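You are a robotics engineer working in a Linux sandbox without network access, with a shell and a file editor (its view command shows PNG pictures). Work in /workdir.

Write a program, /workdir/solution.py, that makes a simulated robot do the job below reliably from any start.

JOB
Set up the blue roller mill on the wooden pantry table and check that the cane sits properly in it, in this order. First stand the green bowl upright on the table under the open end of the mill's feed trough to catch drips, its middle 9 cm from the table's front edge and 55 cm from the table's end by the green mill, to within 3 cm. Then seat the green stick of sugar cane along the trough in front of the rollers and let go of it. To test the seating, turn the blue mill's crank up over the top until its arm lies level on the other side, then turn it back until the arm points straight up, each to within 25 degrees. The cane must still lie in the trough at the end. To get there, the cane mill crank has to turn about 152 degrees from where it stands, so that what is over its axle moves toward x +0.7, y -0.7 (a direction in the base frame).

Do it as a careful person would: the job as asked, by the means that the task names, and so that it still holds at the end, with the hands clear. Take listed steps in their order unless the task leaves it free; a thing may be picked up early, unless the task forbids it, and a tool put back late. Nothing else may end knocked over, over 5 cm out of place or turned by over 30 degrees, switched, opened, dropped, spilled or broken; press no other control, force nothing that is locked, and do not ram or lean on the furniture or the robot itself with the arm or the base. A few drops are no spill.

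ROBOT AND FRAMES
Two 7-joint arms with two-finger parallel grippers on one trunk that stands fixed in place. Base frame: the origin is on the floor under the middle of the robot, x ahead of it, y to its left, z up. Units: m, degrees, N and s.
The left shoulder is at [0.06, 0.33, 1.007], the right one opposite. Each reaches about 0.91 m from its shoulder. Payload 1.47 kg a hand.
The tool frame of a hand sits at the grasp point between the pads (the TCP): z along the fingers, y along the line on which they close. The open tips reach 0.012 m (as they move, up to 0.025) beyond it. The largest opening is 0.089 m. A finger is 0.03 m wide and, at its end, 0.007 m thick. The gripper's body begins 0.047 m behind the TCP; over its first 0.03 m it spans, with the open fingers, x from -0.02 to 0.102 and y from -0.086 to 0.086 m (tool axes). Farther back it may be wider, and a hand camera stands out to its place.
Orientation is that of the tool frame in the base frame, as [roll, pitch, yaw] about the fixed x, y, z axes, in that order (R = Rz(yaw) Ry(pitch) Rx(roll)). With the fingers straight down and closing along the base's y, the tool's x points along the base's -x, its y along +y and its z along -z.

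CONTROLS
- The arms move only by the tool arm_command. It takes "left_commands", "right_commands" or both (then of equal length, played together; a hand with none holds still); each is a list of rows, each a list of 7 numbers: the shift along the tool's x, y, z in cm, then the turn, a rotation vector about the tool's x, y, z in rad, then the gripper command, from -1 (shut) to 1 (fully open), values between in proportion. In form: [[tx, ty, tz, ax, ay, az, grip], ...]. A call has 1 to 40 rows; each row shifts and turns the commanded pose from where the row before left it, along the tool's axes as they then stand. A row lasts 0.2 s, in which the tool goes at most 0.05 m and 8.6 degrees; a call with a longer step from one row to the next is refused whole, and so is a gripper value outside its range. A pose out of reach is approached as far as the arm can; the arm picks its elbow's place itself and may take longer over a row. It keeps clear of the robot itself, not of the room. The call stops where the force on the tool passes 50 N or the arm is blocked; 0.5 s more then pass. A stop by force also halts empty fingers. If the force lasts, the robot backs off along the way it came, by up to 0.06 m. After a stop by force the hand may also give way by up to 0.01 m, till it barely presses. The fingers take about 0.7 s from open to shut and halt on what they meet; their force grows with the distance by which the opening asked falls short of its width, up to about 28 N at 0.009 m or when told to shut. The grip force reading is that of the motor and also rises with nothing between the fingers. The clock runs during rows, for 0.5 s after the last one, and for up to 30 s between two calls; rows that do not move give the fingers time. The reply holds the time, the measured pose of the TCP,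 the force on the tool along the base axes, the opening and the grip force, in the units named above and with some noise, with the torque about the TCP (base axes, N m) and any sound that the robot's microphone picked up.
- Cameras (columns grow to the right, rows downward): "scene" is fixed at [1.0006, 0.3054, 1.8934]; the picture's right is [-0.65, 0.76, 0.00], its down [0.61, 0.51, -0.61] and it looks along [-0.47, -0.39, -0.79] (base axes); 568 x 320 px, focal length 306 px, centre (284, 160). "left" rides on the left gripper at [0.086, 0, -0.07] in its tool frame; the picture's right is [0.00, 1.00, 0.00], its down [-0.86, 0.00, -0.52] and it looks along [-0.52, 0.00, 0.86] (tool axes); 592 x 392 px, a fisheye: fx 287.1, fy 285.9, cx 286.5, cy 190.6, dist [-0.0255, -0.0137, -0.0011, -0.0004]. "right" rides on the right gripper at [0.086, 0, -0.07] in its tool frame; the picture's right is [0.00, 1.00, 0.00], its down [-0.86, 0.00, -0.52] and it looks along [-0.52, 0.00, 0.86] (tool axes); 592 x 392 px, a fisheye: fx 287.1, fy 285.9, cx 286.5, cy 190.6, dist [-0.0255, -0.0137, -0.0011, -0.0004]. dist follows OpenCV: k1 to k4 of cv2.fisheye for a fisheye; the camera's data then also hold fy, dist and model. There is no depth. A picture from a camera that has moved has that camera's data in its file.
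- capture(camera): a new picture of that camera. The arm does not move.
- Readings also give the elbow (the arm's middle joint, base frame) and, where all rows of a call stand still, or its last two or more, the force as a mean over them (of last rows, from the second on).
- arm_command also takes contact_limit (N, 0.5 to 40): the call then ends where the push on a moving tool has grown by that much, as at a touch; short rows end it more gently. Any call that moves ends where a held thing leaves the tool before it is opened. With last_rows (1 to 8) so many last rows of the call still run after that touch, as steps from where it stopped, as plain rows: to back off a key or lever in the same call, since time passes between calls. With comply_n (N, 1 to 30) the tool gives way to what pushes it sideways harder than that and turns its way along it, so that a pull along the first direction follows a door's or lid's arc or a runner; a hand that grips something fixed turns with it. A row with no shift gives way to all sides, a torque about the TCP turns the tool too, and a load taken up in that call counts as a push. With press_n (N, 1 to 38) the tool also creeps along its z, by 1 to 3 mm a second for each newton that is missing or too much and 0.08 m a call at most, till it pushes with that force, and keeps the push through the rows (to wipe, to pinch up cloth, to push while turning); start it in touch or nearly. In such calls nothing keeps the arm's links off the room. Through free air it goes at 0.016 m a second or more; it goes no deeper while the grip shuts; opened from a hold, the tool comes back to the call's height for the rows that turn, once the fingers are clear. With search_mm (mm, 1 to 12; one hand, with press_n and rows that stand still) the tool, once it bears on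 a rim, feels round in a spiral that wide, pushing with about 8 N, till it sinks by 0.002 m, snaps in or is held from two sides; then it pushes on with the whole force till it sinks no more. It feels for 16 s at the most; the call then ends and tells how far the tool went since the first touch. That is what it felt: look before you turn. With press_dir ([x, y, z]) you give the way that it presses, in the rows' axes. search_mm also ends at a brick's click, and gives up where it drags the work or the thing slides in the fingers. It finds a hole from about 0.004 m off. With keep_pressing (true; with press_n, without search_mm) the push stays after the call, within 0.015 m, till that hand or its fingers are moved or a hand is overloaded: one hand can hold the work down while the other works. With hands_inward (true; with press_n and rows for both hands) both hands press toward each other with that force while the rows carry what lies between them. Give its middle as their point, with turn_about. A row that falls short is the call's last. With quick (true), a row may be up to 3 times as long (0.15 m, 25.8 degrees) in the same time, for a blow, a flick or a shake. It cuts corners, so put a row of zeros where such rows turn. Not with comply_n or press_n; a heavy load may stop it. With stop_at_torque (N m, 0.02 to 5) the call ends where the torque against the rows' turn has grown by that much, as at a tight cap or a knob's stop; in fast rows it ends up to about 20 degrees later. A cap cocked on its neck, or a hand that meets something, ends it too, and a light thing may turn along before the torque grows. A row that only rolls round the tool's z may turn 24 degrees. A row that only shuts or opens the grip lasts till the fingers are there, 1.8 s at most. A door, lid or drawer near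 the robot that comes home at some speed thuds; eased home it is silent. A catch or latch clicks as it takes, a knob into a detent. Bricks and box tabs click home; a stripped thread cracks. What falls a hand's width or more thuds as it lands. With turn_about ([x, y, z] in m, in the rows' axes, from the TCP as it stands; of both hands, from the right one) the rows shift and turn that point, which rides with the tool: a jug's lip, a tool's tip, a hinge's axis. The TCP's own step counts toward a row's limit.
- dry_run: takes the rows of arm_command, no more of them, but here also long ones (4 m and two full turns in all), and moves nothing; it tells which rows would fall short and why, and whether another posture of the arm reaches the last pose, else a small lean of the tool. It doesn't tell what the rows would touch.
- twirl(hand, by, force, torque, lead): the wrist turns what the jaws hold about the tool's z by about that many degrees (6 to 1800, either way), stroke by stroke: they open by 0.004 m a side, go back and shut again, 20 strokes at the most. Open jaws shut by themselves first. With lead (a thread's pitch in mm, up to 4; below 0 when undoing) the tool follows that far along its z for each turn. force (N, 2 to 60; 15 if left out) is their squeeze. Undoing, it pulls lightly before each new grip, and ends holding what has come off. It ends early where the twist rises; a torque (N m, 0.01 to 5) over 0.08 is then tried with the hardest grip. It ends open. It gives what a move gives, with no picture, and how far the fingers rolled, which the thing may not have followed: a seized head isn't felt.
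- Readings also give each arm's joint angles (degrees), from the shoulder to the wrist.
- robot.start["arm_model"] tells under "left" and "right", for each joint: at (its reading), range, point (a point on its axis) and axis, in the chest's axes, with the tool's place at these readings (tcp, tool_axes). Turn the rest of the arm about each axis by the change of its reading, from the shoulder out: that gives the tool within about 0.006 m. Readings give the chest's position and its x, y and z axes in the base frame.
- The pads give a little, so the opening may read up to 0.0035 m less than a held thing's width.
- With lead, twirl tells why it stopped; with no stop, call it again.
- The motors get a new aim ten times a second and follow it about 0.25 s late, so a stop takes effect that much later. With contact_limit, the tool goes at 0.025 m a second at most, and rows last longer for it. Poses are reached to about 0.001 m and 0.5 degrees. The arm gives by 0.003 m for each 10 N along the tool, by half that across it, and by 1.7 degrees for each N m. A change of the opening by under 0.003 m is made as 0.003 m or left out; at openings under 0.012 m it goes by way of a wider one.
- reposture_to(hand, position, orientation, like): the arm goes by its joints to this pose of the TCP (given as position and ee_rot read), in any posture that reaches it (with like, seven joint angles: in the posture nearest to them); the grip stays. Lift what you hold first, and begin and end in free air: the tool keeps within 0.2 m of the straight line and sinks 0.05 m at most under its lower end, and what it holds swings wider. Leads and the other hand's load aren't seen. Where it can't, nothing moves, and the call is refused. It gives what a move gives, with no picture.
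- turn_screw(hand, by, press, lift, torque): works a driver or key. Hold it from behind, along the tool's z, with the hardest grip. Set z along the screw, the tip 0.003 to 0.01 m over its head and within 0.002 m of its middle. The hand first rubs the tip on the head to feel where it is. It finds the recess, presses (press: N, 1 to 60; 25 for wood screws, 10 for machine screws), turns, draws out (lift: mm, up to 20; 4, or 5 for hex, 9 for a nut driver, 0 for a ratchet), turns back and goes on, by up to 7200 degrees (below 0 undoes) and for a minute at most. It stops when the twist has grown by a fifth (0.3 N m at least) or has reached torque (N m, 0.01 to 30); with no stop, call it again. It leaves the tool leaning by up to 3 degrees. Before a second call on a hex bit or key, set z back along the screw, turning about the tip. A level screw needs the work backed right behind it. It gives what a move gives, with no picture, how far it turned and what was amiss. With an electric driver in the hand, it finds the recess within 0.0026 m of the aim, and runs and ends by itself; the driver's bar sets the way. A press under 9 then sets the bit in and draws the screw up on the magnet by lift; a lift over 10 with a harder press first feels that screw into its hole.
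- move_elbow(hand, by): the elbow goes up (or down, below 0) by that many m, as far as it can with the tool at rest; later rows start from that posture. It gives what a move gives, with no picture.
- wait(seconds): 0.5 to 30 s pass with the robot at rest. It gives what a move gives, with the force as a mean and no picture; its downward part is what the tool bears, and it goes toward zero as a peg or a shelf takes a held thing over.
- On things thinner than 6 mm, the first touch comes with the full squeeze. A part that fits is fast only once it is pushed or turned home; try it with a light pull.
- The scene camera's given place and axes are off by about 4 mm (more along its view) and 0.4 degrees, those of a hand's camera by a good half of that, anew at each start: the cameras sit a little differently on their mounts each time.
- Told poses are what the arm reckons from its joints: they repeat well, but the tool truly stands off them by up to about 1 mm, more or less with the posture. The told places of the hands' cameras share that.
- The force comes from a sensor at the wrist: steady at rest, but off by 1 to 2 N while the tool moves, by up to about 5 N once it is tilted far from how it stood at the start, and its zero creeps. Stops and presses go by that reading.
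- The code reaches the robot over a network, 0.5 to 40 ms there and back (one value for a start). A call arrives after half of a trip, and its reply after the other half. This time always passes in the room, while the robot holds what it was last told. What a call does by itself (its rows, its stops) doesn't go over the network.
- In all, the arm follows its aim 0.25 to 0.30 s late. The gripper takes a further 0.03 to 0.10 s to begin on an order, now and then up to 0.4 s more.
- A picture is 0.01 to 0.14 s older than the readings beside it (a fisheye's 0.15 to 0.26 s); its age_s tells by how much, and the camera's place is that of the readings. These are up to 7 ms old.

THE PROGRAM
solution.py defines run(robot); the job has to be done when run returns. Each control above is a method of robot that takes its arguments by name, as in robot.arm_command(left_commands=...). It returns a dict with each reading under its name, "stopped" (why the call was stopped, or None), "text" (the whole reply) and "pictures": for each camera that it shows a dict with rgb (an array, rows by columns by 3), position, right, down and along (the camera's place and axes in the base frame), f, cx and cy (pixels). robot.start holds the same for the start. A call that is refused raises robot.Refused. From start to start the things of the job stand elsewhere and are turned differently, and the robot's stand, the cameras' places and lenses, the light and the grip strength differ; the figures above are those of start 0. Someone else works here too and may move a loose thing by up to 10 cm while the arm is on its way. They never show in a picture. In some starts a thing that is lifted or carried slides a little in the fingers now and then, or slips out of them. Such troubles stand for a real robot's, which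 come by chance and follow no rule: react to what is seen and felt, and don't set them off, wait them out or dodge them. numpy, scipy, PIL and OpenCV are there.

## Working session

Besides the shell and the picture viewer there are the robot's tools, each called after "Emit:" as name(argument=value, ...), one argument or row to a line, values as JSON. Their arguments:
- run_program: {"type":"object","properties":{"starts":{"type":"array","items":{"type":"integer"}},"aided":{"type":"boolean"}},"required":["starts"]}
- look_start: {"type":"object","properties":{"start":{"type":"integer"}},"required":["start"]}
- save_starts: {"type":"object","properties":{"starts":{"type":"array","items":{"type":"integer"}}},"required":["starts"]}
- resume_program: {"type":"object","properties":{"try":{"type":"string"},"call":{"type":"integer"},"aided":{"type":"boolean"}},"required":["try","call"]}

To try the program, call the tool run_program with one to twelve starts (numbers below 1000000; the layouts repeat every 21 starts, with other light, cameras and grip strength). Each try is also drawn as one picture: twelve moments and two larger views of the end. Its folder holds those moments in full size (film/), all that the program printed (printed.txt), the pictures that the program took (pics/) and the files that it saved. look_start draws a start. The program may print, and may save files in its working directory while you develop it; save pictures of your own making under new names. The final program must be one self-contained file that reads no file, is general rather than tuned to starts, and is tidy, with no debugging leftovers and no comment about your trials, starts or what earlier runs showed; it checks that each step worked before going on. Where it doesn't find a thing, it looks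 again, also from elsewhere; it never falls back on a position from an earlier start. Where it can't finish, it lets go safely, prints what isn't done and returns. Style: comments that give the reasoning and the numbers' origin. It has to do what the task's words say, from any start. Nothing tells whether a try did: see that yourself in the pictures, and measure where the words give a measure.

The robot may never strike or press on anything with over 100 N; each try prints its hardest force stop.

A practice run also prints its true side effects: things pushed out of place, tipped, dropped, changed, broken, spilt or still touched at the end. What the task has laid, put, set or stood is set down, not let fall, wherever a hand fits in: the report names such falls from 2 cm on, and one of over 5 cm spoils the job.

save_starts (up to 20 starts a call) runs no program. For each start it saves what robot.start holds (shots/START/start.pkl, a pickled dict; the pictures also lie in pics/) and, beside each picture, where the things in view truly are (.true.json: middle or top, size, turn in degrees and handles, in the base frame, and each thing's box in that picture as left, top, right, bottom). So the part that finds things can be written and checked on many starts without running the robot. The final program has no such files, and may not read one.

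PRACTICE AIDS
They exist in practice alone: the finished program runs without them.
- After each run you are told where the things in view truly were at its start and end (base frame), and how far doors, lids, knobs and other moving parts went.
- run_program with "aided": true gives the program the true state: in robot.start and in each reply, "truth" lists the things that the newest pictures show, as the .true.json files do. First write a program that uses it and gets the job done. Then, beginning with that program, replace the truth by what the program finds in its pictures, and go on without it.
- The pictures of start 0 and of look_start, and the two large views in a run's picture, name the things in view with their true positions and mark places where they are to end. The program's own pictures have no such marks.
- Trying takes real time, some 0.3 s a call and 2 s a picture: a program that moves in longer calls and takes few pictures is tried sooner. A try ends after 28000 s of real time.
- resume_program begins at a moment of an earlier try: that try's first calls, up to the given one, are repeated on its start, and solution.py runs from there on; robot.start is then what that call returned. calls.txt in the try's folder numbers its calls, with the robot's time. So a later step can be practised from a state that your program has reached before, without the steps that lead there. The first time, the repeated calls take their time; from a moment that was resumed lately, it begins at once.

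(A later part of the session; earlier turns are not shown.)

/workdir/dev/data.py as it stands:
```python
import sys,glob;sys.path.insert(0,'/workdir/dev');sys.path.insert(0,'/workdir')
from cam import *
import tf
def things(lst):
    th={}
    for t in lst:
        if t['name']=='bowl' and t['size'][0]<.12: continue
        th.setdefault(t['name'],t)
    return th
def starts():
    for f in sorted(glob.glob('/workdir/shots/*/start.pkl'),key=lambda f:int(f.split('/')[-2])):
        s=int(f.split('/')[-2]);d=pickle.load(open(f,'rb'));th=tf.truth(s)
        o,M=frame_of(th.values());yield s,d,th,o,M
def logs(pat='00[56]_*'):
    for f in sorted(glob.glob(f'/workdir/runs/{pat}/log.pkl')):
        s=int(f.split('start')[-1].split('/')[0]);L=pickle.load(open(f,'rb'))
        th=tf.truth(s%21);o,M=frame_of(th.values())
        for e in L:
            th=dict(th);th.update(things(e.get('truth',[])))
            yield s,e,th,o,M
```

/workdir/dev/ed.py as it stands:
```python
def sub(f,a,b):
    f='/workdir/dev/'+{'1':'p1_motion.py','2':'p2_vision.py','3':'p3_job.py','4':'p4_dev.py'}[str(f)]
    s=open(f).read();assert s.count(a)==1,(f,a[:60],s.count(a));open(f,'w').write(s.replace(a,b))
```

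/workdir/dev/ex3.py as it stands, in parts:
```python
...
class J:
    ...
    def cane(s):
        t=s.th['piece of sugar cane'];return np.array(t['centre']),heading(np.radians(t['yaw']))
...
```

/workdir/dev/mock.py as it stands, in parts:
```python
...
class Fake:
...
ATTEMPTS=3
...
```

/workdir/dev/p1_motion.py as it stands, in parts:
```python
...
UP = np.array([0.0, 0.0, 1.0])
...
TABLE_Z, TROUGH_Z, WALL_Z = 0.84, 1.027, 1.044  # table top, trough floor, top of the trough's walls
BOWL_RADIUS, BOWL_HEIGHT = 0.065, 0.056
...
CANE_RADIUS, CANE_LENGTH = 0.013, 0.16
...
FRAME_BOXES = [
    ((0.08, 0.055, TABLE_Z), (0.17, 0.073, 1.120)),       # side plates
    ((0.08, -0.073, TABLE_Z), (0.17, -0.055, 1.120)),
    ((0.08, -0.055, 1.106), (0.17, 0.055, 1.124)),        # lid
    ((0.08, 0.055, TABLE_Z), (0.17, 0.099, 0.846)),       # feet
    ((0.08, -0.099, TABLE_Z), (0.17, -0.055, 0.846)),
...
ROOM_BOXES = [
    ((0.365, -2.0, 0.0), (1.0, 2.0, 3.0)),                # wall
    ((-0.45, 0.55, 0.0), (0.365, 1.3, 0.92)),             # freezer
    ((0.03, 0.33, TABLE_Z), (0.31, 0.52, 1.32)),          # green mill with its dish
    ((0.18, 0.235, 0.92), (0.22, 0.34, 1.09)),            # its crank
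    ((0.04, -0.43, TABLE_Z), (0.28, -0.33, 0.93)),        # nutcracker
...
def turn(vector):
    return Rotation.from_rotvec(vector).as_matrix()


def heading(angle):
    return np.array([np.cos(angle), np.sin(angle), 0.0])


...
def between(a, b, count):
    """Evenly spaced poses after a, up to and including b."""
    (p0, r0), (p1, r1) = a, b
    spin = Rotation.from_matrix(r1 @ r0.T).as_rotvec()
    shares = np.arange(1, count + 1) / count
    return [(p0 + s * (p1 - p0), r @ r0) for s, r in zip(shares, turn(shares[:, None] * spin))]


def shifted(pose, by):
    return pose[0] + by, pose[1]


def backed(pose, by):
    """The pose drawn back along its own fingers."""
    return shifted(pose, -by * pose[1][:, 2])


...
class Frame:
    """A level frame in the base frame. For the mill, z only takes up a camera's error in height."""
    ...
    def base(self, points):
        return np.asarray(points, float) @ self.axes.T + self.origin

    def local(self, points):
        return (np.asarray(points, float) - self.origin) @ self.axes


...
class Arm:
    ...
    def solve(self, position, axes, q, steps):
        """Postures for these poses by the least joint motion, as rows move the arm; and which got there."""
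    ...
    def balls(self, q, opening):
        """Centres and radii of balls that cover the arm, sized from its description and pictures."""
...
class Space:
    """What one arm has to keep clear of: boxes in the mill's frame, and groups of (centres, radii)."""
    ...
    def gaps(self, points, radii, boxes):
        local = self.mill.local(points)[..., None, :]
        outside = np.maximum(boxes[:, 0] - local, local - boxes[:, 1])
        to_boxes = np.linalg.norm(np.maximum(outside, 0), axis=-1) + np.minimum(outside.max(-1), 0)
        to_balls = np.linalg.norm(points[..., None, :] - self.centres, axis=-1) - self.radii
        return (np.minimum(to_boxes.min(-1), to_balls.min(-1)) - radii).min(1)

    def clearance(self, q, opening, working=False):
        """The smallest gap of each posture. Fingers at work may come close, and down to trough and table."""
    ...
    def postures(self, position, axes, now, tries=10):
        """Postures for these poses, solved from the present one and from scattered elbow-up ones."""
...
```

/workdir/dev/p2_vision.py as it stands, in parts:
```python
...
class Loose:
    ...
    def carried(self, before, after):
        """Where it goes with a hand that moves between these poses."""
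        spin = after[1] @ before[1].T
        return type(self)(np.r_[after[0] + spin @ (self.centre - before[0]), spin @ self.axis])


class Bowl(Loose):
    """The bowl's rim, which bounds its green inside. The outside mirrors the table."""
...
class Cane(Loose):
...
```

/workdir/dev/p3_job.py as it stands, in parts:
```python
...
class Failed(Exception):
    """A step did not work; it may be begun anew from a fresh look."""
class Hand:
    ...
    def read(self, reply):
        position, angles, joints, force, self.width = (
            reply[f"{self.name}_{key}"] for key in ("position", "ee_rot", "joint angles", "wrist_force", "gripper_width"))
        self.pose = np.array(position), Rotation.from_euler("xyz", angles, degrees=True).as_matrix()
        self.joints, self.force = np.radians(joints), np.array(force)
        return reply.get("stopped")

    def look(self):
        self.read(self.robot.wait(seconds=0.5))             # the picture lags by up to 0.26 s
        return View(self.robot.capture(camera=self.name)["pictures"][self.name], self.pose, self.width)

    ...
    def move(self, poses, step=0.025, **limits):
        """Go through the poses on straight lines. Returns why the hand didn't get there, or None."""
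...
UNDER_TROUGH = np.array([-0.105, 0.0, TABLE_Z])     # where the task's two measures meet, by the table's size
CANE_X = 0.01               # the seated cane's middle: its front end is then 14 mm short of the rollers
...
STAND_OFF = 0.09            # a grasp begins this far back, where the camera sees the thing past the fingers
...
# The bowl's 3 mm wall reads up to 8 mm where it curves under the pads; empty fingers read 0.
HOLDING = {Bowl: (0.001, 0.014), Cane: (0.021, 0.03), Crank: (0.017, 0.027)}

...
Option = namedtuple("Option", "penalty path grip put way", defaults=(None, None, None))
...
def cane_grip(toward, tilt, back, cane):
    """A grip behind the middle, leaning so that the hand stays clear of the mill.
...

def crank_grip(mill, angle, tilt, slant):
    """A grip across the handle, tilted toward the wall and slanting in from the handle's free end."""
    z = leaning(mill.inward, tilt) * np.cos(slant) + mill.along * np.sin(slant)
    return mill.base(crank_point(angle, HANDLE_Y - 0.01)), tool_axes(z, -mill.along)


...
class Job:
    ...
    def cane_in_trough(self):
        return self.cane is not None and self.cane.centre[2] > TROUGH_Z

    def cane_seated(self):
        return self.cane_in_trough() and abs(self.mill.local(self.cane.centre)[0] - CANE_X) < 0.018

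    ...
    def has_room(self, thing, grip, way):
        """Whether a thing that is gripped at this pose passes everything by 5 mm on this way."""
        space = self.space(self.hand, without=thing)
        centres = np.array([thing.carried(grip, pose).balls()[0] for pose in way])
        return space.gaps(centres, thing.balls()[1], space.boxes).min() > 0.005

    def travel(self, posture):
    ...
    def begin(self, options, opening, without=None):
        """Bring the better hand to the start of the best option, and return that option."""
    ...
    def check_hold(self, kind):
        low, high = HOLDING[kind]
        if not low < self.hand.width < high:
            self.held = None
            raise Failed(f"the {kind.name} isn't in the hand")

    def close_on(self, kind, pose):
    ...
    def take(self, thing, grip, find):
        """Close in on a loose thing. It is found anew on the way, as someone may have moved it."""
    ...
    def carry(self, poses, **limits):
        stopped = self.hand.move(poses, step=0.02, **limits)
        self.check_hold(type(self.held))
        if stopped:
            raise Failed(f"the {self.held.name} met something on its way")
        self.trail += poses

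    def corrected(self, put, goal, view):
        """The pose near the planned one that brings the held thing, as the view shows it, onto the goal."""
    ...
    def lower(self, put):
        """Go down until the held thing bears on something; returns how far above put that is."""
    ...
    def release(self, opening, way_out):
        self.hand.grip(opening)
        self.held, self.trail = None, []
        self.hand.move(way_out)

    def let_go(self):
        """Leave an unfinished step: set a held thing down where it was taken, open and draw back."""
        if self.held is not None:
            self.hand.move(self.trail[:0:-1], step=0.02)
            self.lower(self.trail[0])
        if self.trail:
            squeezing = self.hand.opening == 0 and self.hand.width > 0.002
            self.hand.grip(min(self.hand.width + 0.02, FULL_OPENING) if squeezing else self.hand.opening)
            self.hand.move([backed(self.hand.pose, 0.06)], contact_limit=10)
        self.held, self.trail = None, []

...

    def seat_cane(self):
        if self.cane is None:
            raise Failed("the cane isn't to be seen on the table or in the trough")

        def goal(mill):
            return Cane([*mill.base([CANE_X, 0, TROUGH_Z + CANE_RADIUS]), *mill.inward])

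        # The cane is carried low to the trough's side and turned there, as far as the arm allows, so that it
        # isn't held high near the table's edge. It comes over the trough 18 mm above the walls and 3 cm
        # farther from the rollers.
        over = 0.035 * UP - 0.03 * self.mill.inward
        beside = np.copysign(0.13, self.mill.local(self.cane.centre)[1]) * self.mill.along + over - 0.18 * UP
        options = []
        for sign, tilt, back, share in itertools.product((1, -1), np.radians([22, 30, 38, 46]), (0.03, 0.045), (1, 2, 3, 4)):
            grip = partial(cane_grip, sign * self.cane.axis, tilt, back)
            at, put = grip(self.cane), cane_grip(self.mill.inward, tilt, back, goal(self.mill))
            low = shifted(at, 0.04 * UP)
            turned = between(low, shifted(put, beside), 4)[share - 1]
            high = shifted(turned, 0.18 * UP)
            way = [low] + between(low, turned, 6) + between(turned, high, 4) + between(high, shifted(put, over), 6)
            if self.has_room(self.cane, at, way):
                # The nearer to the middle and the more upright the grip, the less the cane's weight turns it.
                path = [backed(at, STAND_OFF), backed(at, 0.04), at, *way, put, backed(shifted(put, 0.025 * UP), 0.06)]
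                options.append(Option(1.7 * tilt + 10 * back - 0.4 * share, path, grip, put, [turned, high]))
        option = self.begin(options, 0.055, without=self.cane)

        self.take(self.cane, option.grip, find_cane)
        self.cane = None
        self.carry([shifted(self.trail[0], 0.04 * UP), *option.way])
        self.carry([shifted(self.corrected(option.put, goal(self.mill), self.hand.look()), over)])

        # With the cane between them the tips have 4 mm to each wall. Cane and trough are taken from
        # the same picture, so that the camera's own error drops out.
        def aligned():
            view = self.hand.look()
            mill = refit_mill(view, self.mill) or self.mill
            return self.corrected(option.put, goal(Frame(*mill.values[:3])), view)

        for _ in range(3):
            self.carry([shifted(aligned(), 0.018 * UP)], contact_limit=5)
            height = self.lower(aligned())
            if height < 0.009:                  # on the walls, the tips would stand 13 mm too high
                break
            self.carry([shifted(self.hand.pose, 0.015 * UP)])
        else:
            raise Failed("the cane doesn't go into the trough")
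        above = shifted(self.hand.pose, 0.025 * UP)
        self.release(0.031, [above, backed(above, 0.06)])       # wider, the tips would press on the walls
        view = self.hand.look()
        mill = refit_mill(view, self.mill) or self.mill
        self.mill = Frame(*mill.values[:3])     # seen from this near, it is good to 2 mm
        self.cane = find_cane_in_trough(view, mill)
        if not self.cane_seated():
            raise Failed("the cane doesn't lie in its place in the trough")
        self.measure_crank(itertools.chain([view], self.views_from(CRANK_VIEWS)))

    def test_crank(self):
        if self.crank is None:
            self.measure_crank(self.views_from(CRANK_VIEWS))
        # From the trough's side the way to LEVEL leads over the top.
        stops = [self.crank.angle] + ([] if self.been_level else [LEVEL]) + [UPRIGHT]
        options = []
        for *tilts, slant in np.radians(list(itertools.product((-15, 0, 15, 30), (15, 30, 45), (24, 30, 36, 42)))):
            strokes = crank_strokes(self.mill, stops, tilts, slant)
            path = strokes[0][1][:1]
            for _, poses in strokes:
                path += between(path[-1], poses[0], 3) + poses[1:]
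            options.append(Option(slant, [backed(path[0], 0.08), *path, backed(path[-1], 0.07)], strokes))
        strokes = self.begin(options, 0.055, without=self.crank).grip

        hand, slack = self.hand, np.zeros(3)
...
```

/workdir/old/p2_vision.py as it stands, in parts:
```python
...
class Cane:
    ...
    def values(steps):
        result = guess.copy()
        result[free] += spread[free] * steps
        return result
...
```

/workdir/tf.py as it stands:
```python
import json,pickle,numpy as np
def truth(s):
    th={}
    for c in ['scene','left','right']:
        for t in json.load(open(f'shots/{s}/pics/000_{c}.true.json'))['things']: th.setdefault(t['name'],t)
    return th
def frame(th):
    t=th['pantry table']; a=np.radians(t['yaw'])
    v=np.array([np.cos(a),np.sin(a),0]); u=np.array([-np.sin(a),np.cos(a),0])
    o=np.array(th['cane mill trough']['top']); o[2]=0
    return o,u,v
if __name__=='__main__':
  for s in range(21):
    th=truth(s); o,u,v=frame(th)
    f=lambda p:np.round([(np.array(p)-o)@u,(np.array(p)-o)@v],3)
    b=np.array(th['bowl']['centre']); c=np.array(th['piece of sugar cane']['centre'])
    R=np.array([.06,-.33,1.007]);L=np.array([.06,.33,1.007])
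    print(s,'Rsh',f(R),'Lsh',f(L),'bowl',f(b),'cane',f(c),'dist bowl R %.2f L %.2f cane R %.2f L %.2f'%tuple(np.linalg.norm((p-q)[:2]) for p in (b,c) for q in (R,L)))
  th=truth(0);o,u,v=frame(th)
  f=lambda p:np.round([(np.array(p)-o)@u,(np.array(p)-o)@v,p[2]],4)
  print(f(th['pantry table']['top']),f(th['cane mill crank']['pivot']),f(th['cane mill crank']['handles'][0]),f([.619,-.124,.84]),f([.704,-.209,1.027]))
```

View /workdir/runs/011_start41/film.png

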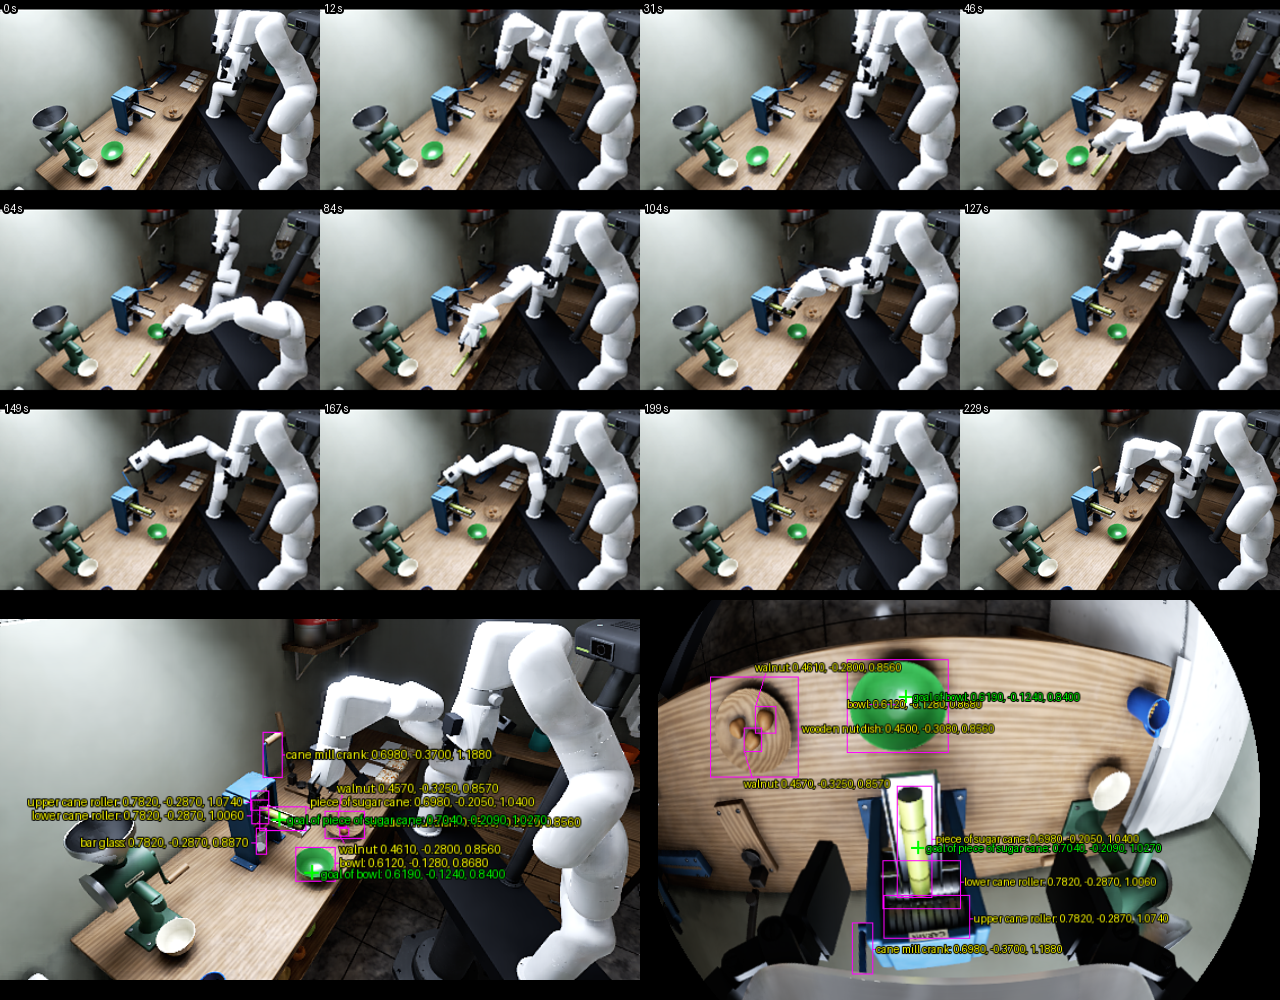

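```bash
cd /workdir && cat dev/mock.py; export OMP_NUM_THREADS=1; (python3 dev/mock.py 'range(21)' bowl 1 > /tmp/mb1.txt 2>&1 &) ; python3 dev/mock.py 'range(21)' cane 1 > /tmp/mc1.txt 2>&1; sleep 20; cut -c1-200 /tmp/mb1.txt | head -30; cut -c1-200 /tmp/mc1.txt | head -30
```

```text
"""kinematic mock: python3 mock.py starts [bowl|cane shift seed]"""
import sys,time;sys.path.insert(0,'/workdir/dev')
from data import *
for f in('p1_motion','p2_vision','p3_job'): exec(open(f'/workdir/dev/{f}.py').read())
np.set_printoptions(precision=1,suppress=True,linewidth=200)
class Fake:
    class Refused(Exception): pass
    def __init__(s,d,th,o,M):
        s.start=d;s.m=Frame(o[0],o[1],np.arctan2(M[1,0],M[0,0]));s.arm={h:Arm(d,h) for h in('left','right')}
        s.q={h:a.home.copy() for h,a in s.arm.items()};s.w={h:.089 for h in s.arm};s.held=None;s.gap={}
        s.bowl=Bowl([*th['bowl']['centre'][:2],.896,*UP]);t=th['piece of sugar cane'];s.cane=Cane([*t['centre'],*heading(np.radians(t['yaw']))]);s.a=np.radians(-62)
        s.aim={h:s.pose(h) for h in s.arm};s.tag='';s.notes=[]
    def pose(s,h): p,r,_,_=s.arm[h].forward(s.q[h][None]);return p[0],r[0]
    def reply(s,stopped=None):
        r=dict(stopped=stopped,pictures={'scene':0,'left':0,'right':0})
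        for h in s.arm:
            p,R=s.pose(h);r.update({h+'_position':p,h+'_ee_rot':Rotation.from_matrix(R).as_euler('xyz',degrees=True),h+'_joint angles':np.degrees(s.q[h]),h+'_wrist_force':[0,0,0],h+'_gripper_width':s.w[h]})
        return r
    def wait(s,**k): return s.reply()
    def capture(s,**k): return s.reply()
    def check(s,h):
        s.gap['bend']=min(s.gap.get('bend',9),s.q[h][3] if s.tag[:3] in('sta','sea','tes') else 9)
        sp=Space(s.arm[h],s.m,FRAME_BOXES+[ROLLER_BOX]+ROOM_BOXES,[(np.array([[9,9,9.]]),.01)],None)
        g=sp.clearance(s.q[h][None],s.w[h],True)[0];s.gap[s.tag]=min(s.gap.get(s.tag,1),g)
    def reposture_to(s,hand,position,orientation,like):
        a=s.q[hand].copy()
        for t in np.linspace(0,1,10): s.q[hand]=a+t*(np.radians(like)-a);s.check(hand)
        s.aim[hand]=s.pose(hand);return s.reply()
    def arm_command(s,contact_limit=None,**k):
        (h,rows),=[(n.split('_')[0],v) for n,v in k.items() if n.endswith('commands')]
        for row in rows:
            p,R=s.aim[h];s.aim[h]=p+R@np.array(row[:3])/100,R@turn(row[3:6]);b=s.pose(h)
            q,ok=s.arm[h].solve(s.aim[h][0][None],s.aim[h][1][None],s.q[h][None],5);s.q[h]=q[0];a=s.pose(h);s.check(h)
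            if not ok[0]: s.notes.append('short:'+s.tag)
            if s.held in('bowl','cane'):
                t=getattr(s,s.held).carried(b,a);setattr(s,s.held,t)
                z=.896 if s.held=='bowl' else 1.04 if t.centre[2]>1 else .853
                if contact_limit==3 and (a[0][2]<.902 if s.held=='bowl' else t.centre[2]<z+.002): s.aim[h]=a;return s.reply('touch')
            if s.held=='crank': l=s.m.local(a[0])-AXLE;s.a=np.arctan2(l[0],l[2])
            w=(row[6]+1)/2*.089
            if w>0:
                if s.held=='bowl': s.bowl=Bowl([*(a[0]+.063*unit((s.bowl.centre-a[0])*[1,1,0]))[:2],.896,*UP])
                s.held=None;s.w[h]=w
            elif not s.held:
                d=np.linalg.norm
                s.held='bowl' if abs(d(a[0]-s.bowl.centre)-.063)<.015 else 'cane' if d(a[0]-s.cane.centre)<.07 else 'crank' if d(a[0]-Crank([*s.m.values,s.a]).handle)<.02 else None
                s.w[h]=dict(bowl=.0066,cane=.0255,crank=.0217).get(s.held,0)
        return s.reply()
class View:
    def __init__(s,*a): pass
find_mill=lambda v:F.m
refit_mill=lambda v,m,*a:F.m
find_bowl_place=lambda v,m:None
find_bowl=lambda v,m:F.bowl
find_cane=lambda v,m:F.cane if F.cane.centre[2]<.9 else None
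find_cane_in_trough=lambda v,m:F.cane if F.cane.centre[2]>1 else None
find_crank=lambda v,m:Crank([*F.m.values,F.a])
find_held=lambda v,t:getattr(F,t.name)
fit=lambda k,v,g,*a,**kw:g
best_match=lambda v,s,*a:s[0]
def wrap(cls,n,post=None):
    f=getattr(cls,n)
    def g(self,*a,**k):
        if not post: F.tag=n[:6]
        try: r=f(self,*a,**k)
        except Failed as e:
            if n=='advance': F.notes.append(f'FAIL {F.tag}: {e}')
            raise
        if post: post(self,r)
        return r
    setattr(cls,n,g)
for n in('survey','stand_bowl','seat_cane','test_crank','measure_crank'): wrap(Job,n)
wrap(Job,'advance',lambda j,r:0)
wrap(Space,'choose',lambda s,r:r and F.tag[:3] in('tes','sea') and F.notes.append(f'c{r[0]:.1f}'))
wrap(Job,'begin',lambda j,r:F.notes.append(f'{F.tag[:3]}:{j.hand.name[0]}{r.penalty:.1f}'+(str((100*r.path[0][1][:,2]@F.m.axes).round().astype(int)[:2]) if r.grip else '')))
ATTEMPTS=3
if __name__=='__main__':
  want=eval(sys.argv[1]);what=sys.argv[2] if len(sys.argv)>2 else None;rng=np.random.default_rng(int(sys.argv[3]) if what else 0)
  for s,d,th,o,M in starts():
    if s not in want: continue
    F=Fake(d,th,o,M);t=time.time()
    if what:
        while True:
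            T=getattr(F,what);c=T.centre+rng.uniform(.05,.1)*heading(rng.uniform(0,7));x,y,_=F.m.local(c)
            N=type(T)([*c,*(T.axis if what=='bowl' else turn(rng.normal()*.5*UP)@T.axis)]);O=F.cane if what=='bowl' else F.bowl
            sp=Space(None,F.m,FRAME_BOXES+ROOM_BOXES,[O.balls()],None);b,r=N.balls()
            if x>-.17 and sp.gaps(b[None],r,sp.boxes[:-1])[0]>.005: break
        setattr(F,what,N)
    print(s,'B',(1000*F.m.local(F.bowl.centre)[:2]).round(),'C',(1000*F.m.local(F.cane.centre)[:2]).round(),end=' ')
    import io,contextlib;buf=io.StringIO()
    with contextlib.redirect_stdout(buf): run(F)
    print(buf.getvalue()[:4],' '.join(dict.fromkeys(F.notes)),'gap',{k[:3]:round(1000*v) for k,v in F.gap.items()},f'{time.time()-t:.0f}s',flush=True)
0 B [ 10. 211.] C [-137.  220.] Done sur:r0.0 sta:l0.6[51 14] c3.2 c5.2 sea:r0.4[ 0 50] c4.0 tes:r0.6[50 59] mea:r2.0 gap {'ben': 883, 'sur': 84, 'sta': 40, 'sea': 17, 'tes': 28, 'mea': 111} 7s
1 B [-34. 175.] C [-137.  220.] Done sur:r0.0 sta:r0.0[32 19] c3.0 c5.4 sea:r0.4[ 0 50] c4.0 tes:r0.6[50 59] mea:r2.0 gap {'ben': 886, 'sur': 84, 'sta': 25, 'sea': 17, 'tes': 29, 'mea': 111} 8s
2 B [ -5. 144.] C [-137.  221.] Done sur:r0.0 sta:r0.0[37  0] c2.5 c4.7 sea:r0.3[ 0 37] c3.6 tes:r0.5[69 50] mea:r2.0 gap {'ben': 1076, 'sur': 82, 'sta': 30, 'sea': 22, 'tes': 62, 'mea': 111} 8s
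3 B [ 86. 182.] C [-137.  221.] Done sur:r0.0 sta:r0.0[36 10] c2.1 c4.7 sea:r-0.1[ 0 37] c3.5 tes:r0.5[69 50] mea:r2.0 gap {'ben': 865, 'sur': 92, 'sta': 27, 'sea': 23, 'tes': 62, 'mea': 111} 7s
4 B [-34. 154.] C [-137.  221.] Done sur:r0.0 sta:r0.0[36 10] c2.5 c4.7 sea:r0.3[ 0 37] c3.6 tes:r0.5[53 50] mea:r2.0 gap {'ben': 1081, 'sur': 82, 'sta': 33, 'sea': 22, 'tes': 41, 'mea': 111} 8s
5 B [-50. 154.] C [-138.  220.] Done sur:r0.0 sta:r0.0[32 19] c1.9 c4.6 sea:r-0.5[ 0 37] c3.5 tes:r0.4[73 41] mea:r2.0 gap {'ben': 1111, 'sur': 83, 'sta': 25, 'sea': 21, 'tes': 52, 'mea': 111} 9s
6 B [-48. 190.] C [-138.  220.] Done sur:r0.0 sta:r0.0[26 26] c2.9 c5.3 sea:r0.4[ 0 50] c3.7 tes:r0.6[65 59] short:test_c mea:r2.0 gap {'ben': 887, 'sur': 94, 'sta': 17, 'sea': 17, 'tes': 33, 'mea': 1
7 B [  3. 185.] C [-138.  220.] Done sur:r0.0 sta:r0.0[36 10] c2.5 sea:r0.3[ 0 37] c4.4 tes:r0.5[69 50] mea:r2.0 gap {'ben': 955, 'sur': 90, 'sta': 34, 'sea': 23, 'tes': 62, 'mea': 111} 7s
8 B [-19. 207.] C [-138.  220.] Done sur:r0.0 sta:r0.0[36 10] c1.9 c5.0 sea:r-0.5[ 0 37] c3.5 tes:r0.4[73 41] mea:r0.9 gap {'ben': 1170, 'sur': 129, 'sta': 36, 'sea': 20, 'tes': 33, 'mea': 113} 8s
9 B [ -7. 259.] C [-137.  221.] Done sur:r0.0 sta:r0.0[26 26] c2.5 c4.7 sea:r-0.1[ 0 37] c3.5 tes:r0.5[53 50] mea:r2.0 gap {'ben': 960, 'sur': 96, 'sta': 31, 'sea': 19, 'tes': 39, 'mea': 104} 8s
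10 B [141. 214.] C [-138.  220.] Done sur:r0.0 sta:r0.0[36 10] c2.0 c5.1 sea:r-0.5[ 0 37] c3.7 tes:r0.4[56 41] mea:r0.9 gap {'ben': 964, 'sur': 130, 'sta': 28, 'sea': 29, 'tes': 36, 'mea': 129} 7s
11 B [-31. 198.] C [-137.  221.] Done sur:r0.0 sta:r0.0[32 19] c2.5 c4.7 sea:r0.3[ 0 37] c3.6 tes:r0.5[69 50] mea:r2.0 gap {'ben': 1125, 'sur': 82, 'sta': 33, 'sea': 22, 'tes': 62, 'mea': 111} 9s
12 B [ 47. 235.] C [-137.  221.] Done sur:r0.0 sta:r0.0[32 19] c2.4 c4.7 sea:r-0.1[ 0 37] c3.5 tes:r0.5[53 50] mea:r2.0 gap {'ben': 789, 'sur': 90, 'sta': 30, 'sea': 19, 'tes': 39, 'mea': 111} 8s
13 B [-30. 245.] C [-137.  220.] Done sur:r0.0 sta:r0.0[32 19] c1.4 sea:r-0.5[ 0 37] c4.1 tes:r0.6[50 59] mea:r0.8 gap {'ben': 1048, 'sur': 182, 'sta': 39, 'sea': 25, 'tes': 40, 'mea': 121} 9s
14 B [127. 213.] C [-138.  220.] Done sur:r0.0 sta:r0.0[36 10] c1.8 sea:r-0.5[ 0 37] c3.6 tes:r0.7[29 67] mea:r0.0 gap {'ben': 1506, 'sur': 137, 'sta': 31, 'sea': 27, 'tes': 35, 'mea': 108} 8s
15 B [ 97. 226.] C [-138.  220.] Done sur:r0.0 sta:r0.0[36 10] c2.0 c5.1 sea:r-0.5[ 0 37] c3.4 tes:r0.4[73 41] mea:r0.9 gap {'ben': 1169, 'sur': 131, 'sta': 38, 'sea': 18, 'tes': 34, 'mea': 122} 6s
16 B [ 70. 189.] C [-137.  221.] Done sur:r0.0 sta:r0.0[36 10] c2.5 c4.7 sea:r-0.1[ 0 37] c3.8 tes:r0.5[53 50] mea:r2.0 gap {'ben': 858, 'sur': 96, 'sta': 30, 'sea': 17, 'tes': 31, 'mea': 111} 7s
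17 B [ 87. 230.] C [-137.  221.] Done sur:r0.0 sta:r1.2[65 17] c2.2 c4.7 sea:r-0.1[ 0 37] c3.6 tes:r0.5[69 50] mea:r2.0 gap {'ben': 860, 'sur': 93, 'sta': 29, 'sea': 23, 'tes': 62, 'mea': 111} 7s
18 B [ 21. 193.] C [-137.  221.] Done sur:r0.0 sta:r0.0[36 10] c2.5 c4.7 sea:r0.3[ 0 37] c3.6 tes:r0.5[53 50] mea:r2.0 gap {'ben': 1018, 'sur': 82, 'sta': 35, 'sea': 22, 'tes': 41, 'mea': 111} 8s
19 B [ 72. 147.] C [-138.  220.] Done sur:r0.0 sta:r0.0[ 36 -10] c2.0 c5.1 sea:r-0.5[ 0 37] c3.6 tes:r0.4[73 41] mea:r0.9 gap {'ben': 1167, 'sur': 129, 'sta': 33, 'sea': 28, 'tes': 36, 'mea': 132} 8s
0 B [-20. 142.] C [-107.  289.] Not  sur:r0.0 sta:r0.0[36 10] FAIL seat_c: neither arm has room for the next move sur:r0.5 gap {'ben': 883, 'sur': 72, 'sta': 22} 4s
1 B [ 20. 213.] C [-87. 208.] Not  sur:r0.0 sta:r0.0[26 26] FAIL seat_c: neither arm has room for the next move gap {'ben': 842, 'sur': 75, 'sta': 13} 3s
2 B [  8. 231.] C [-148.  293.] Done sur:r0.0 sta:r0.0[32 19] c1.5 c1.4 sea:r-0.0[ 9 61] c3.5 tes:r0.5[53 50] mea:r2.0 gap {'ben': 999, 'sur': 83, 'sta': 33, 'sea': 34, 'tes': 62, 'mea': 111} 8s
3 B [ 19. 181.] C [-170.  166.] Done sur:r0.0 sta:r0.0[36 10] c1.2 sea:l-0.0[ 30 -54] c3.7 tes:r0.5[69 50] mea:r2.0 gap {'ben': 1066, 'sur': 94, 'sta': 33, 'sea': 35, 'tes': 62, 'mea': 111} 7s
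4 B [ 11. 202.] C [-158.  281.] Done sur:r0.0 sta:r0.0[36 10] c1.9 sea:r0.1[-5 50] c3.6 tes:r0.5[53 50] mea:r2.0 gap {'ben': 946, 'sur': 82, 'sta': 36, 'sea': 28, 'tes': 41, 'mea': 111} 8s
5 B [  1. 179.] C [-114.  170.] Done sur:r0.0 sta:r0.0[36 10] c3.1 sea:r-0.6[ 7 37] c3.4 tes:r0.4[73 41] mea:r2.0 gap {'ben': 1085, 'sur': 99, 'sta': 33, 'sea': 5, 'tes': 55, 'mea': 111} 7s
6 B [  4. 160.] C [-89. 284.] Not  sur:r0.0 sta:r0.0[36 10] FAIL seat_c: neither arm has room for the next move gap {'ben': 886, 'sur': 74, 'sta': 29} 3s
7 B [-12. 113.] C [-65. 257.] Done sur:r0.0 sta:r0.0[37  0] c3.0 sea:r-0.2[21 58] c4.0 tes:r0.5[69 50] mea:r2.0 gap {'ben': 833, 'sur': 87, 'sta': 22, 'sea': 20, 'tes': 45, 'mea': 111} 7s
8 B [ 52. 176.] C [-79. 243.] Done sur:r0.0 sta:r0.0[36 10] c8.1 sea:r0.9[ 2 50] c3.6 tes:r0.4[56 41] mea:r0.9 gap {'ben': 965, 'sur': 130, 'sta': 32, 'sea': 1, 'tes': 34, 'mea': 106} 7s
9 B [-23. 204.] C [-168.  172.] Done sur:r0.0 sta:r0.0[32 19] c2.0 c3.3 sea:r-0.1[ 6 37] c3.5 tes:r0.5[69 50] mea:r2.0 gap {'ben': 1077, 'sur': 102, 'sta': 31, 'sea': 32, 'tes': 62, 'mea': 111} 8s
10 B [ 60. 218.] C [-124.  150.] Not  sur:r0.0 sta:r0.0[36 10] FAIL seat_c: neither arm has room for the next move gap {'ben': 1425, 'sur': 74, 'sta': 38} 3s
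11 B [-19. 248.] C [-77. 148.] Not  sur:r0.0 sta:r0.0[26 26] FAIL seat_c: neither arm has room for the next move gap {'ben': 1105, 'sur': 73, 'sta': 21} 4s
12 B [-26. 197.] C [-130.  156.] Not  sur:r0.0 sta:r0.0[32 19] FAIL seat_c: neither arm has room for the next move gap {'ben': 1221, 'sur': 73, 'sta': 30} 4s
13 B [ 39. 205.] C [-49. 223.] Not  sur:r0.0 sta:r0.0[32 19] FAIL seat_c: neither arm has room for the next move gap {'ben': 1661, 'sur': 72, 'sta': 18} 4s
14 B [ 63. 173.] C [-149.  299.] Done sur:r0.0 sta:r0.0[37  0] c0.8 sea:r-0.3[23 44] c3.7 tes:r0.7[29 67] mea:r0.0 gap {'ben': 1506, 'sur': 137, 'sta': 35, 'sea': 40, 'tes': 35, 'mea': 108} 9s
15 B [ 41. 212.] C [-119.  293.] Done sur:r0.0 sta:r0.0[36 10] c0.7 c1.2 sea:r-0.3[26 43] c3.6 tes:r0.4[73 41] mea:r0.9 gap {'ben': 1162, 'sur': 130, 'sta': 37, 'sea': 29, 'tes': 39, 'mea': 132} 9s
16 B [-14. 188.] C [-146.  281.] Done sur:r0.0 sta:r0.0[36 10] c1.8 c1.3 sea:r0.1[ 1 50] c3.4 tes:r0.5[69 50] mea:r2.0 gap {'ben': 1089, 'sur': 86, 'sta': 34, 'sea': 28, 'tes': 37, 'mea': 111} 9s
17 B [ 28. 223.] C [-157.  294.] Done sur:r0.0 sta:r0.0[32 19] c0.8 c1.2 sea:r-0.0[34 52] c3.3 tes:r0.5[69 50] mea:r2.0 gap {'ben': 978, 'sur': 98, 'sta': 33, 'sea': 35, 'tes': 41, 'mea': 111} 8s
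18 B [  8. 134.] C [-85. 201.] Done sur:r0.0 sta:r0.0[37  0] c2.4 c2.6 sea:r0.1[22 45] c3.6 tes:r0.5[53 50] mea:r2.0 gap {'ben': 1081, 'sur': 82, 'sta': 28, 'sea': 18, 'tes': 41, 'mea': 111} 8s
19 B [ -8. 100.] C [-121.  287.] Done sur:r0.0 sta:r0.0[ 36 -10] c2.1 c2.9 sea:r-0.5[ 0 37] c3.6 tes:r0.4[73 41] mea:r0.9 gap {'ben': 1169, 'sur': 130, 'sta': 23, 'sea': 20, 'tes': 34, 'mea': 101} 9s
20 B [ 43. 253.] C [-161.  138.] Done sur:r0.0 sta:l1.8[76 20] c5.6 sea:r0.2[12 36] c3.7 tes:r0.6[50 59] mea:r2.0 gap {'ben': 885, 'sur': 97, 'sta': 36, 'sea': 21, 'tes': 42, 'mea': 111} 6s
```

```bash
cd /workdir && cat > dev/why.py <<'EOF'
"""why no cane option: python3 why.py"""
import sys;sys.argv=['x'];__name__='why'
exec(open('/workdir/dev/mock.py').read())
from collections import Counter
def diag(self,paths,pen,now,opening):
    position=np.array([[p for p,_ in path] for path in paths]);axes=np.array([[r for _,r in path] for path in paths])
    index,q=self.postures(position[:,0],axes[:,0],now);out=[f'n{len(paths)} ik{len(set(index))}']
    for k in range(position.shape[1]):
        if not len(q):break
        after,good=self.arm.solve(position[index,k],axes[index,k],q,4);g=self.clearance(after,opening,True)
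        a=~good;b=good&(g<=0);c=good&(g>0)&(after[:,3]<=.7);d=good&(g>0)&(np.abs(after-q).max(1)>=.7)
        if (a|b|c|d).any(): out.append(f'k{k}:'+''.join(f'{n}{x.sum()}' for n,x in zip('rgbj',(a,b,c,d)) if x.any()))
        ok=~(a|b|c|d);index,q=index[ok],after[ok]
    return ' '.join(out)
ch=Space.choose
def choose(self,*a):
    r=ch(self,*a)
    if F.tag=='seat_c' and r is None: F.notes.append('\n   '+diag(self,*a))
    return r
Space.choose=choose;ATTEMPTS=1
rng=np.random.default_rng(1)
for s,d,th,o,M in starts():
    if s>20: continue
    F=Fake(d,th,o,M);what='cane'
    while True:
        T=getattr(F,what);c=T.centre+rng.uniform(.05,.1)*heading(rng.uniform(0,7));x,y,_=F.m.local(c)
        N=type(T)([*c,*(turn(rng.normal()*.5*UP)@T.axis)]);O=F.bowl
        sp=Space(None,F.m,FRAME_BOXES+ROOM_BOXES,[O.balls()],None);b,r=N.balls()
        if x>-.17 and sp.gaps(b[None],r,sp.boxes[:-1])[0]>.005: break
    if s not in(0,1,6,10,11,12,13):continue
    F.cane=N;j=Job(F);j.mill=F.m;j.place=F.m.base(UNDER_TROUGH);j.bowl=F.bowl=Bowl([*(j.place+BOWL_HEIGHT*UP),*UP]);j.cane=N
    try:j.seat_cane()
    except Failed as e:pass
    print(s,(1000*F.m.local(N.centre)[:2]).round(),(100*N.axis@F.m.axes).round(),*F.notes)
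EOF
OMP_NUM_THREADS=1 python3 dev/why.py; python3 - <<'EOF'
import sys;sys.path.insert(0,'/workdir/dev')
from data import *
import numpy as np
for s,d,th,o,M in starts():
    if s<21: print(s,[(np.round((np.array([.06,y,0])-o)@M,2)[:2]).tolist() for y in(-.33,.33)],end='; ')
EOF
```

```text
0 [-107.  289.] [ 16. -99.   0.] 
   n32 ik24 k0:g170 k1:g49 
   n64 ik0
1 [-87. 208.] [ 27. -96.   0.] 
   n64 ik32 k0:g284 k2:g1 
   n64 ik0
6 [-89. 284.] [ 33. -95.   0.] 
   n32 ik20 k0:g177b1 
   n64 ik0
10 [-124.  150.] [ 13. -99.   0.]
11 [-77. 148.] [ 38. -93.   0.] 
   n64 ik32 k0:g279 
   n64 ik0
12 [-130.  156.] [ 26. -96.   0.] 
   n48 ik32 k0:g294 
   n48 ik0
13 [-49. 223.] [  -9. -100.    0.] 
   n64 ik32 k0:g241 k2:g63 
   n64 ik0
0 [[-0.36, -0.54], [-0.82, -0.07]]; 1 [[-0.36, -0.54], [-0.82, -0.07]]; 2 [[-0.35, -0.49], [-0.82, -0.02]]; 3 [[-0.35, -0.49], [-0.82, -0.02]]; 4 [[-0.35, -0.49], [-0.82, -0.02]]; 5 [[-0.35, -0.44], [-0.82, 0.03]]; 6 [[-0.36, -0.54], [-0.82, -0.07]]; 7 [[-0.41, -0.49], [-0.87, -0.02]]; 8 [[-0.36, -0.39], [-0.82, 0.08]]; 9 [[-0.36, -0.49], [-0.82, -0.02]]; 10 [[-0.36, -0.39], [-0.82, 0.08]]; 11 [[-0.35, -0.49], [-0.82, -0.02]]; 12 [[-0.35, -0.49], [-0.82, -0.02]]; 13 [[-0.41, -0.34], [-0.87, 0.13]]; 14 [[-0.3, -0.24], [-0.96, -0.24]]; 15 [[-0.36, -0.39], [-0.82, 0.08]]; 16 [[-0.35, -0.49], [-0.82, -0.02]]; 17 [[-0.36, -0.49], [-0.82, -0.02]]; 18 [[-0.36, -0.49], [-0.82, -0.02]]; 19 [[-0.36, -0.39], [-0.82, 0.08]]; 20 [[-0.36, -0.54], [-0.82, -0.07]]; 
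```

```bash
cd /workdir && cat dev/ed.py && cp dev/p3_job.py /tmp/p3_before.py && python3 - <<'EOF'
import sys;sys.path.insert(0,'dev')
from ed import sub
sub(3,'''        """Whether a thing that is gripped at this pose passes everything by 5 mm on this way."""
        space = self.space(self.hand, without=thing)
        centres = np.array([thing.carried(grip, pose).balls()[0] for pose in way])
        return space.gaps(centres, thing.balls()[1], space.boxes).min() > 0.005
''','''        """Whether a thing gripped at this pose passes everything by 5 mm, or no nearer than it lies."""
        space = self.space(self.hand, without=thing)
        centres = np.array([thing.carried(grip, pose).balls()[0] for pose in [grip, *way]])
        gaps = space.gaps(centres, thing.balls()[1], space.boxes[:-1])      # all but the table
        return gaps.min() >= min(gaps[0], 0.005)
''')
sub(3,'''        if not low < self.hand.width < high:
            self.held = None
            raise Failed(f"the {kind.name} isn't in the hand")
''','''        if self.hand.width < EMPTY:
            self.held = None
        if not low < self.hand.width < high:
            raise Failed(f"the {kind.name} isn't properly in the hand")
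''')
sub(3,'''HOLDING = {Bowl: (0.001, 0.014),''','''EMPTY = 0.001
HOLDING = {Bowl: (EMPTY, 0.014),''')
sub(3,"self.hand.width > 0.002","self.hand.width > EMPTY")
sub(3,'''    def seat_cane(self):
        if self.cane is None:
            raise Failed("the cane isn't to be seen on the table or in the trough")

        def goal(mill):
            return Cane([*mill.base([CANE_X, 0, TROUGH_Z + CANE_RADIUS]), *mill.inward])

''','''    def shift_cane(self):
        """Lay a cane that can't be seated from where it lies on the free stretch between the two mills."""
        options = []
        for y, yaw in itertools.product((0.18, 0.23), np.radians([0, 35])):
            goal = Cane([*self.mill.base([-0.06, y, TABLE_Z + CANE_RADIUS]), *heading(self.mill.yaw + yaw)])
            for sign, tilt, back, lift in itertools.product((1, -1), np.radians([0, 20, 40]), (-0.04, 0, 0.04), (0.02, 0.08)):
                grip = partial(cane_grip, sign * self.cane.axis, tilt, back)
                at, put = grip(self.cane), cane_grip(sign * self.cane.axis, tilt, back, goal)
                corners = [shifted(at, lift * UP), shifted(put, lift * UP)]
                way = corners[:1] + between(*corners, 6)
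                if self.has_room(self.cane, at, way):
                    path = [backed(at, STAND_OFF), backed(at, 0.04), at, *way, put, backed(put, STAND_OFF)]
                    options.append(Option(tilt + yaw + 10 * (abs(back) + lift), path, grip, put, corners))
        option = self.begin(options, 0.045, without=self.cane)
        self.take(self.cane, option.grip, find_cane)
        self.cane = None
        self.carry(option.way)
        self.lower(option.put)
        self.release(0.045, [backed(self.hand.pose, STAND_OFF)])

    def seat_cane(self):
''')
sub(3,"goal(self.mill))\n            low","seated_cane(self.mill))\n            low")
sub(3,'''        option = self.begin(options, 0.055, without=self.cane)

        self.take(self.cane, option.grip, find_cane)
''','''        try:
            option = self.begin(options, 0.055, without=self.cane)
        except Failed:
            self.shift_cane()
            raise

        self.take(self.cane, option.grip, find_cane)
''')
sub(3,"self.corrected(option.put, goal(self.mill), self.hand.look())","self.corrected(option.put, seated_cane(self.mill), self.hand.look())")
sub(3,"goal(Frame(*mill.values[:3])), view)","seated_cane(Frame(*mill.values[:3])), view)")
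sub(3,'''        self.release(0.031, [above, backed(above, 0.06)])       # wider, the tips would press on the walls
        view = self.hand.look()
''','''        self.release(0.031, [above, backed(above, 0.06)])       # wider, the tips would press on the walls
        self.check_seating()

    def push_cane(self):
        """Push a cane that lies too far out in the trough home, with the shut fingertips on its rear end."""
        options = []
        for tilt in np.radians([22, 30, 38]):
            behind = CANE_LENGTH / 2 + 0.015 * np.cos(tilt)     # the tips' leading edge is on the end face
            first, last = (shifted(cane_grip(self.mill.inward, tilt, behind, cane), 0.003 * UP) for cane in (
                seated_cane(self.mill, self.mill.local(self.cane.centre)[0] - 0.015), seated_cane(self.mill)))
            above = shifted(last, 0.025 * UP - 0.01 * self.mill.inward)
            options.append(Option(tilt, [shifted(first, 0.06 * UP), first, last, above, backed(above, 0.06)]))
        path = self.begin(options, 0, without=self.cane).path
        self.trail = path[1:2]
        if self.hand.move(path[1:3], step=0.01, contact_limit=6):
            raise Failed("the cane can't be pushed along the trough")
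        self.release(0, path[3:])
        self.hand.grip(0.031)
        self.check_seating()

    def check_seating(self):
        view = self.hand.look()
''')
sub(3,'''        if not self.cane_seated():
            self.been_level = self.tested = False       # a test only counts for the cane as it lies
            self.seat_cane()
''','''        if not self.cane_seated():
            self.been_level = self.tested = False       # a test only counts for the cane as it lies
            if self.cane is None:
                raise Failed("the cane isn't to be seen on the table or in the trough")
            if self.cane_in_trough():
                self.push_cane()
            else:
                self.seat_cane()
''')
sub(3,'''def crank_grip(mill''','''def seated_cane(mill, x=CANE_X):
    return Cane([*mill.base([x, 0, TROUGH_Z + CANE_RADIUS]), *mill.inward])


def crank_grip(mill''')
EOF
sed -i "s/for n in('survey','stand_bowl','seat_cane',/for n in('survey','stand_bowl','seat_cane','shift_cane',/; s/^ATTEMPTS=3/ATTEMPTS=4/" dev/mock.py
sed -i "s/^wrap(Space,'choose'/#wrap(Space,'choose'/; s/(F.tag\[:3\]}/(F.tag[:3]}/" dev/mock.py
cat > dev/mk_short.sh <<'EOF'
#!/bin/bash
# prints only the mock's lines with trouble, without the routine notes
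grep -E "Not|FAIL|short" $1 | sed -E 's/(sur|mea):[rl][-0-9.]+ //g; s/(sta|tes):[rl][-0-9.]+\[[^]]*\] //g; s/neither arm has room for the next move/noroom/g; s/gap .*(.sea.: -?[0-9]+)(, .shi.: -?[0-9]+)?.*/\1\2/' | cut -c1-170; echo "done: $(grep -c Done $1) of $(wc -l < $1)"
EOF
chmod +x dev/mk_short.sh; export OMP_NUM_THREADS=1; (python3 dev/mock.py 'range(21)' cane 2 > /tmp/mc2.txt 2>&1 &) ; python3 dev/mock.py 'range(21)' cane 1 > /tmp/mc1.txt 2>&1; sleep 15; dev/mk_short.sh /tmp/mc1.txt; dev/mk_short.sh /tmp/mc2.txt
```

```text
def sub(f,a,b):
    f='/workdir/dev/'+{'1':'p1_motion.py','2':'p2_vision.py','3':'p3_job.py','4':'p4_dev.py'}[str(f)]
    s=open(f).read();assert s.count(a)==1,(f,a[:60],s.count(a));open(f,'w').write(s.replace(a,b))
0 B [-20. 142.] C [-107.  289.] Not  FAIL shift_: noroom gap {'ben': 883, 'sur': 74, 'sta': 22} 6s
1 B [ 20. 213.] C [-87. 208.] Not  FAIL shift_: noroom gap {'ben': 842, 'sur': 73, 'sta': 13} 5s
6 B [  4. 160.] C [-89. 284.] Not  FAIL shift_: noroom gap {'ben': 886, 'sur': 74, 'sta': 29} 5s
10 B [ 60. 218.] C [-124.  150.] Done shi:r0.8[0 0] FAIL shift_: noroom sea:r-0.3[50  0] 'sea': 40
11 B [-19. 248.] C [-77. 148.] Not  FAIL shift_: noroom gap {'ben': 1105, 'sur': 73, 'sta': 21} 7s
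12 B [-26. 197.] C [-130.  156.] Done shi:r2.2[-9 33] FAIL shift_: noroom sea:r-0.0[41 29] 'sea': 17
13 B [ 39. 205.] C [-49. 223.] Done shi:r0.2[0 0] FAIL shift_: noroom sea:r-0.3[50  0] 'sea': 40
done: 17 of 21
0 B [-20. 142.] C [-114.  274.] Not  FAIL shift_: noroom gap {'ben': 883, 'sur': 73, 'sta': 22} 6s
1 B [ 20. 213.] C [-137.  137.] Done shi:l1.9[10 64] FAIL shift_: noroom sea:l-0.0[62  0] 'sea': 35
2 B [  8. 231.] C [-88. 169.] Not  FAIL shift_: noroom gap {'ben': 999, 'sur': 73, 'sta': 33} 6s
4 B [ 11. 202.] C [-81. 272.] Not  FAIL shift_: noroom gap {'ben': 1182, 'sur': 72, 'sta': 28} 6s
6 B [  4. 160.] C [-87. 143.] Not  FAIL shift_: noroom gap {'ben': 886, 'sur': 66, 'sta': 19} 4s
12 B [-26. 197.] C [-107.  148.] Done FAIL shift_: noroom shi:r1.8[ 1 34] sea:r-0.0[41 29] 'sea': 19
17 B [ 28. 223.] C [-96. 270.] Not  FAIL shift_: noroom gap {'ben': 994, 'sur': 73, 'sta': 29} 6s
19 B [ -8. 100.] C [-112.  163.] Done shi:r0.2[0 0] FAIL shift_: noroom sea:r-0.3[50  0] 'sea': 40
20 B [ 43. 253.] C [-66. 229.] Not  FAIL shift_: noroom gap {'ben': 744, 'sur': 81, 'sta': 45} 4s
done: 15 of 21
```

```bash
cd /workdir && grep -n "def shift_cane\|def push_cane\|def check_seating" dev/p3_job.py && sed -i "s/if F.tag=='seat_c' and r is None/if F.tag=='shift_' and r is None/; s/if s not in(0,1,6,10,11,12,13)/if s not in(0,1,6,11)/" dev/why.py && OMP_NUM_THREADS=1 python3 dev/why.py
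```

```text
401:    def shift_cane(self):
469:    def push_cane(self):
486:    def check_seating(self):
0 [-107.  289.] [ 16. -99.   0.] 
   n120 ik24 k0:g215 
   n140 ik0
1 [-87. 208.] [ 27. -96.   0.] 
   n142 ik40 k0:g312b37 k2:g2 
   n140 ik0
6 [-89. 284.] [ 33. -95.   0.] 
   n120 ik16 k0:g133 
   n140 ik0
11 [-77. 148.] [ 38. -93.   0.] 
   n138 ik62 k0:g424 k1:g13 k2:g34 k4:b8 k5:b17 k6:b14 k7:b1 k8:b3 k11:r5 
   n138 ik0
```

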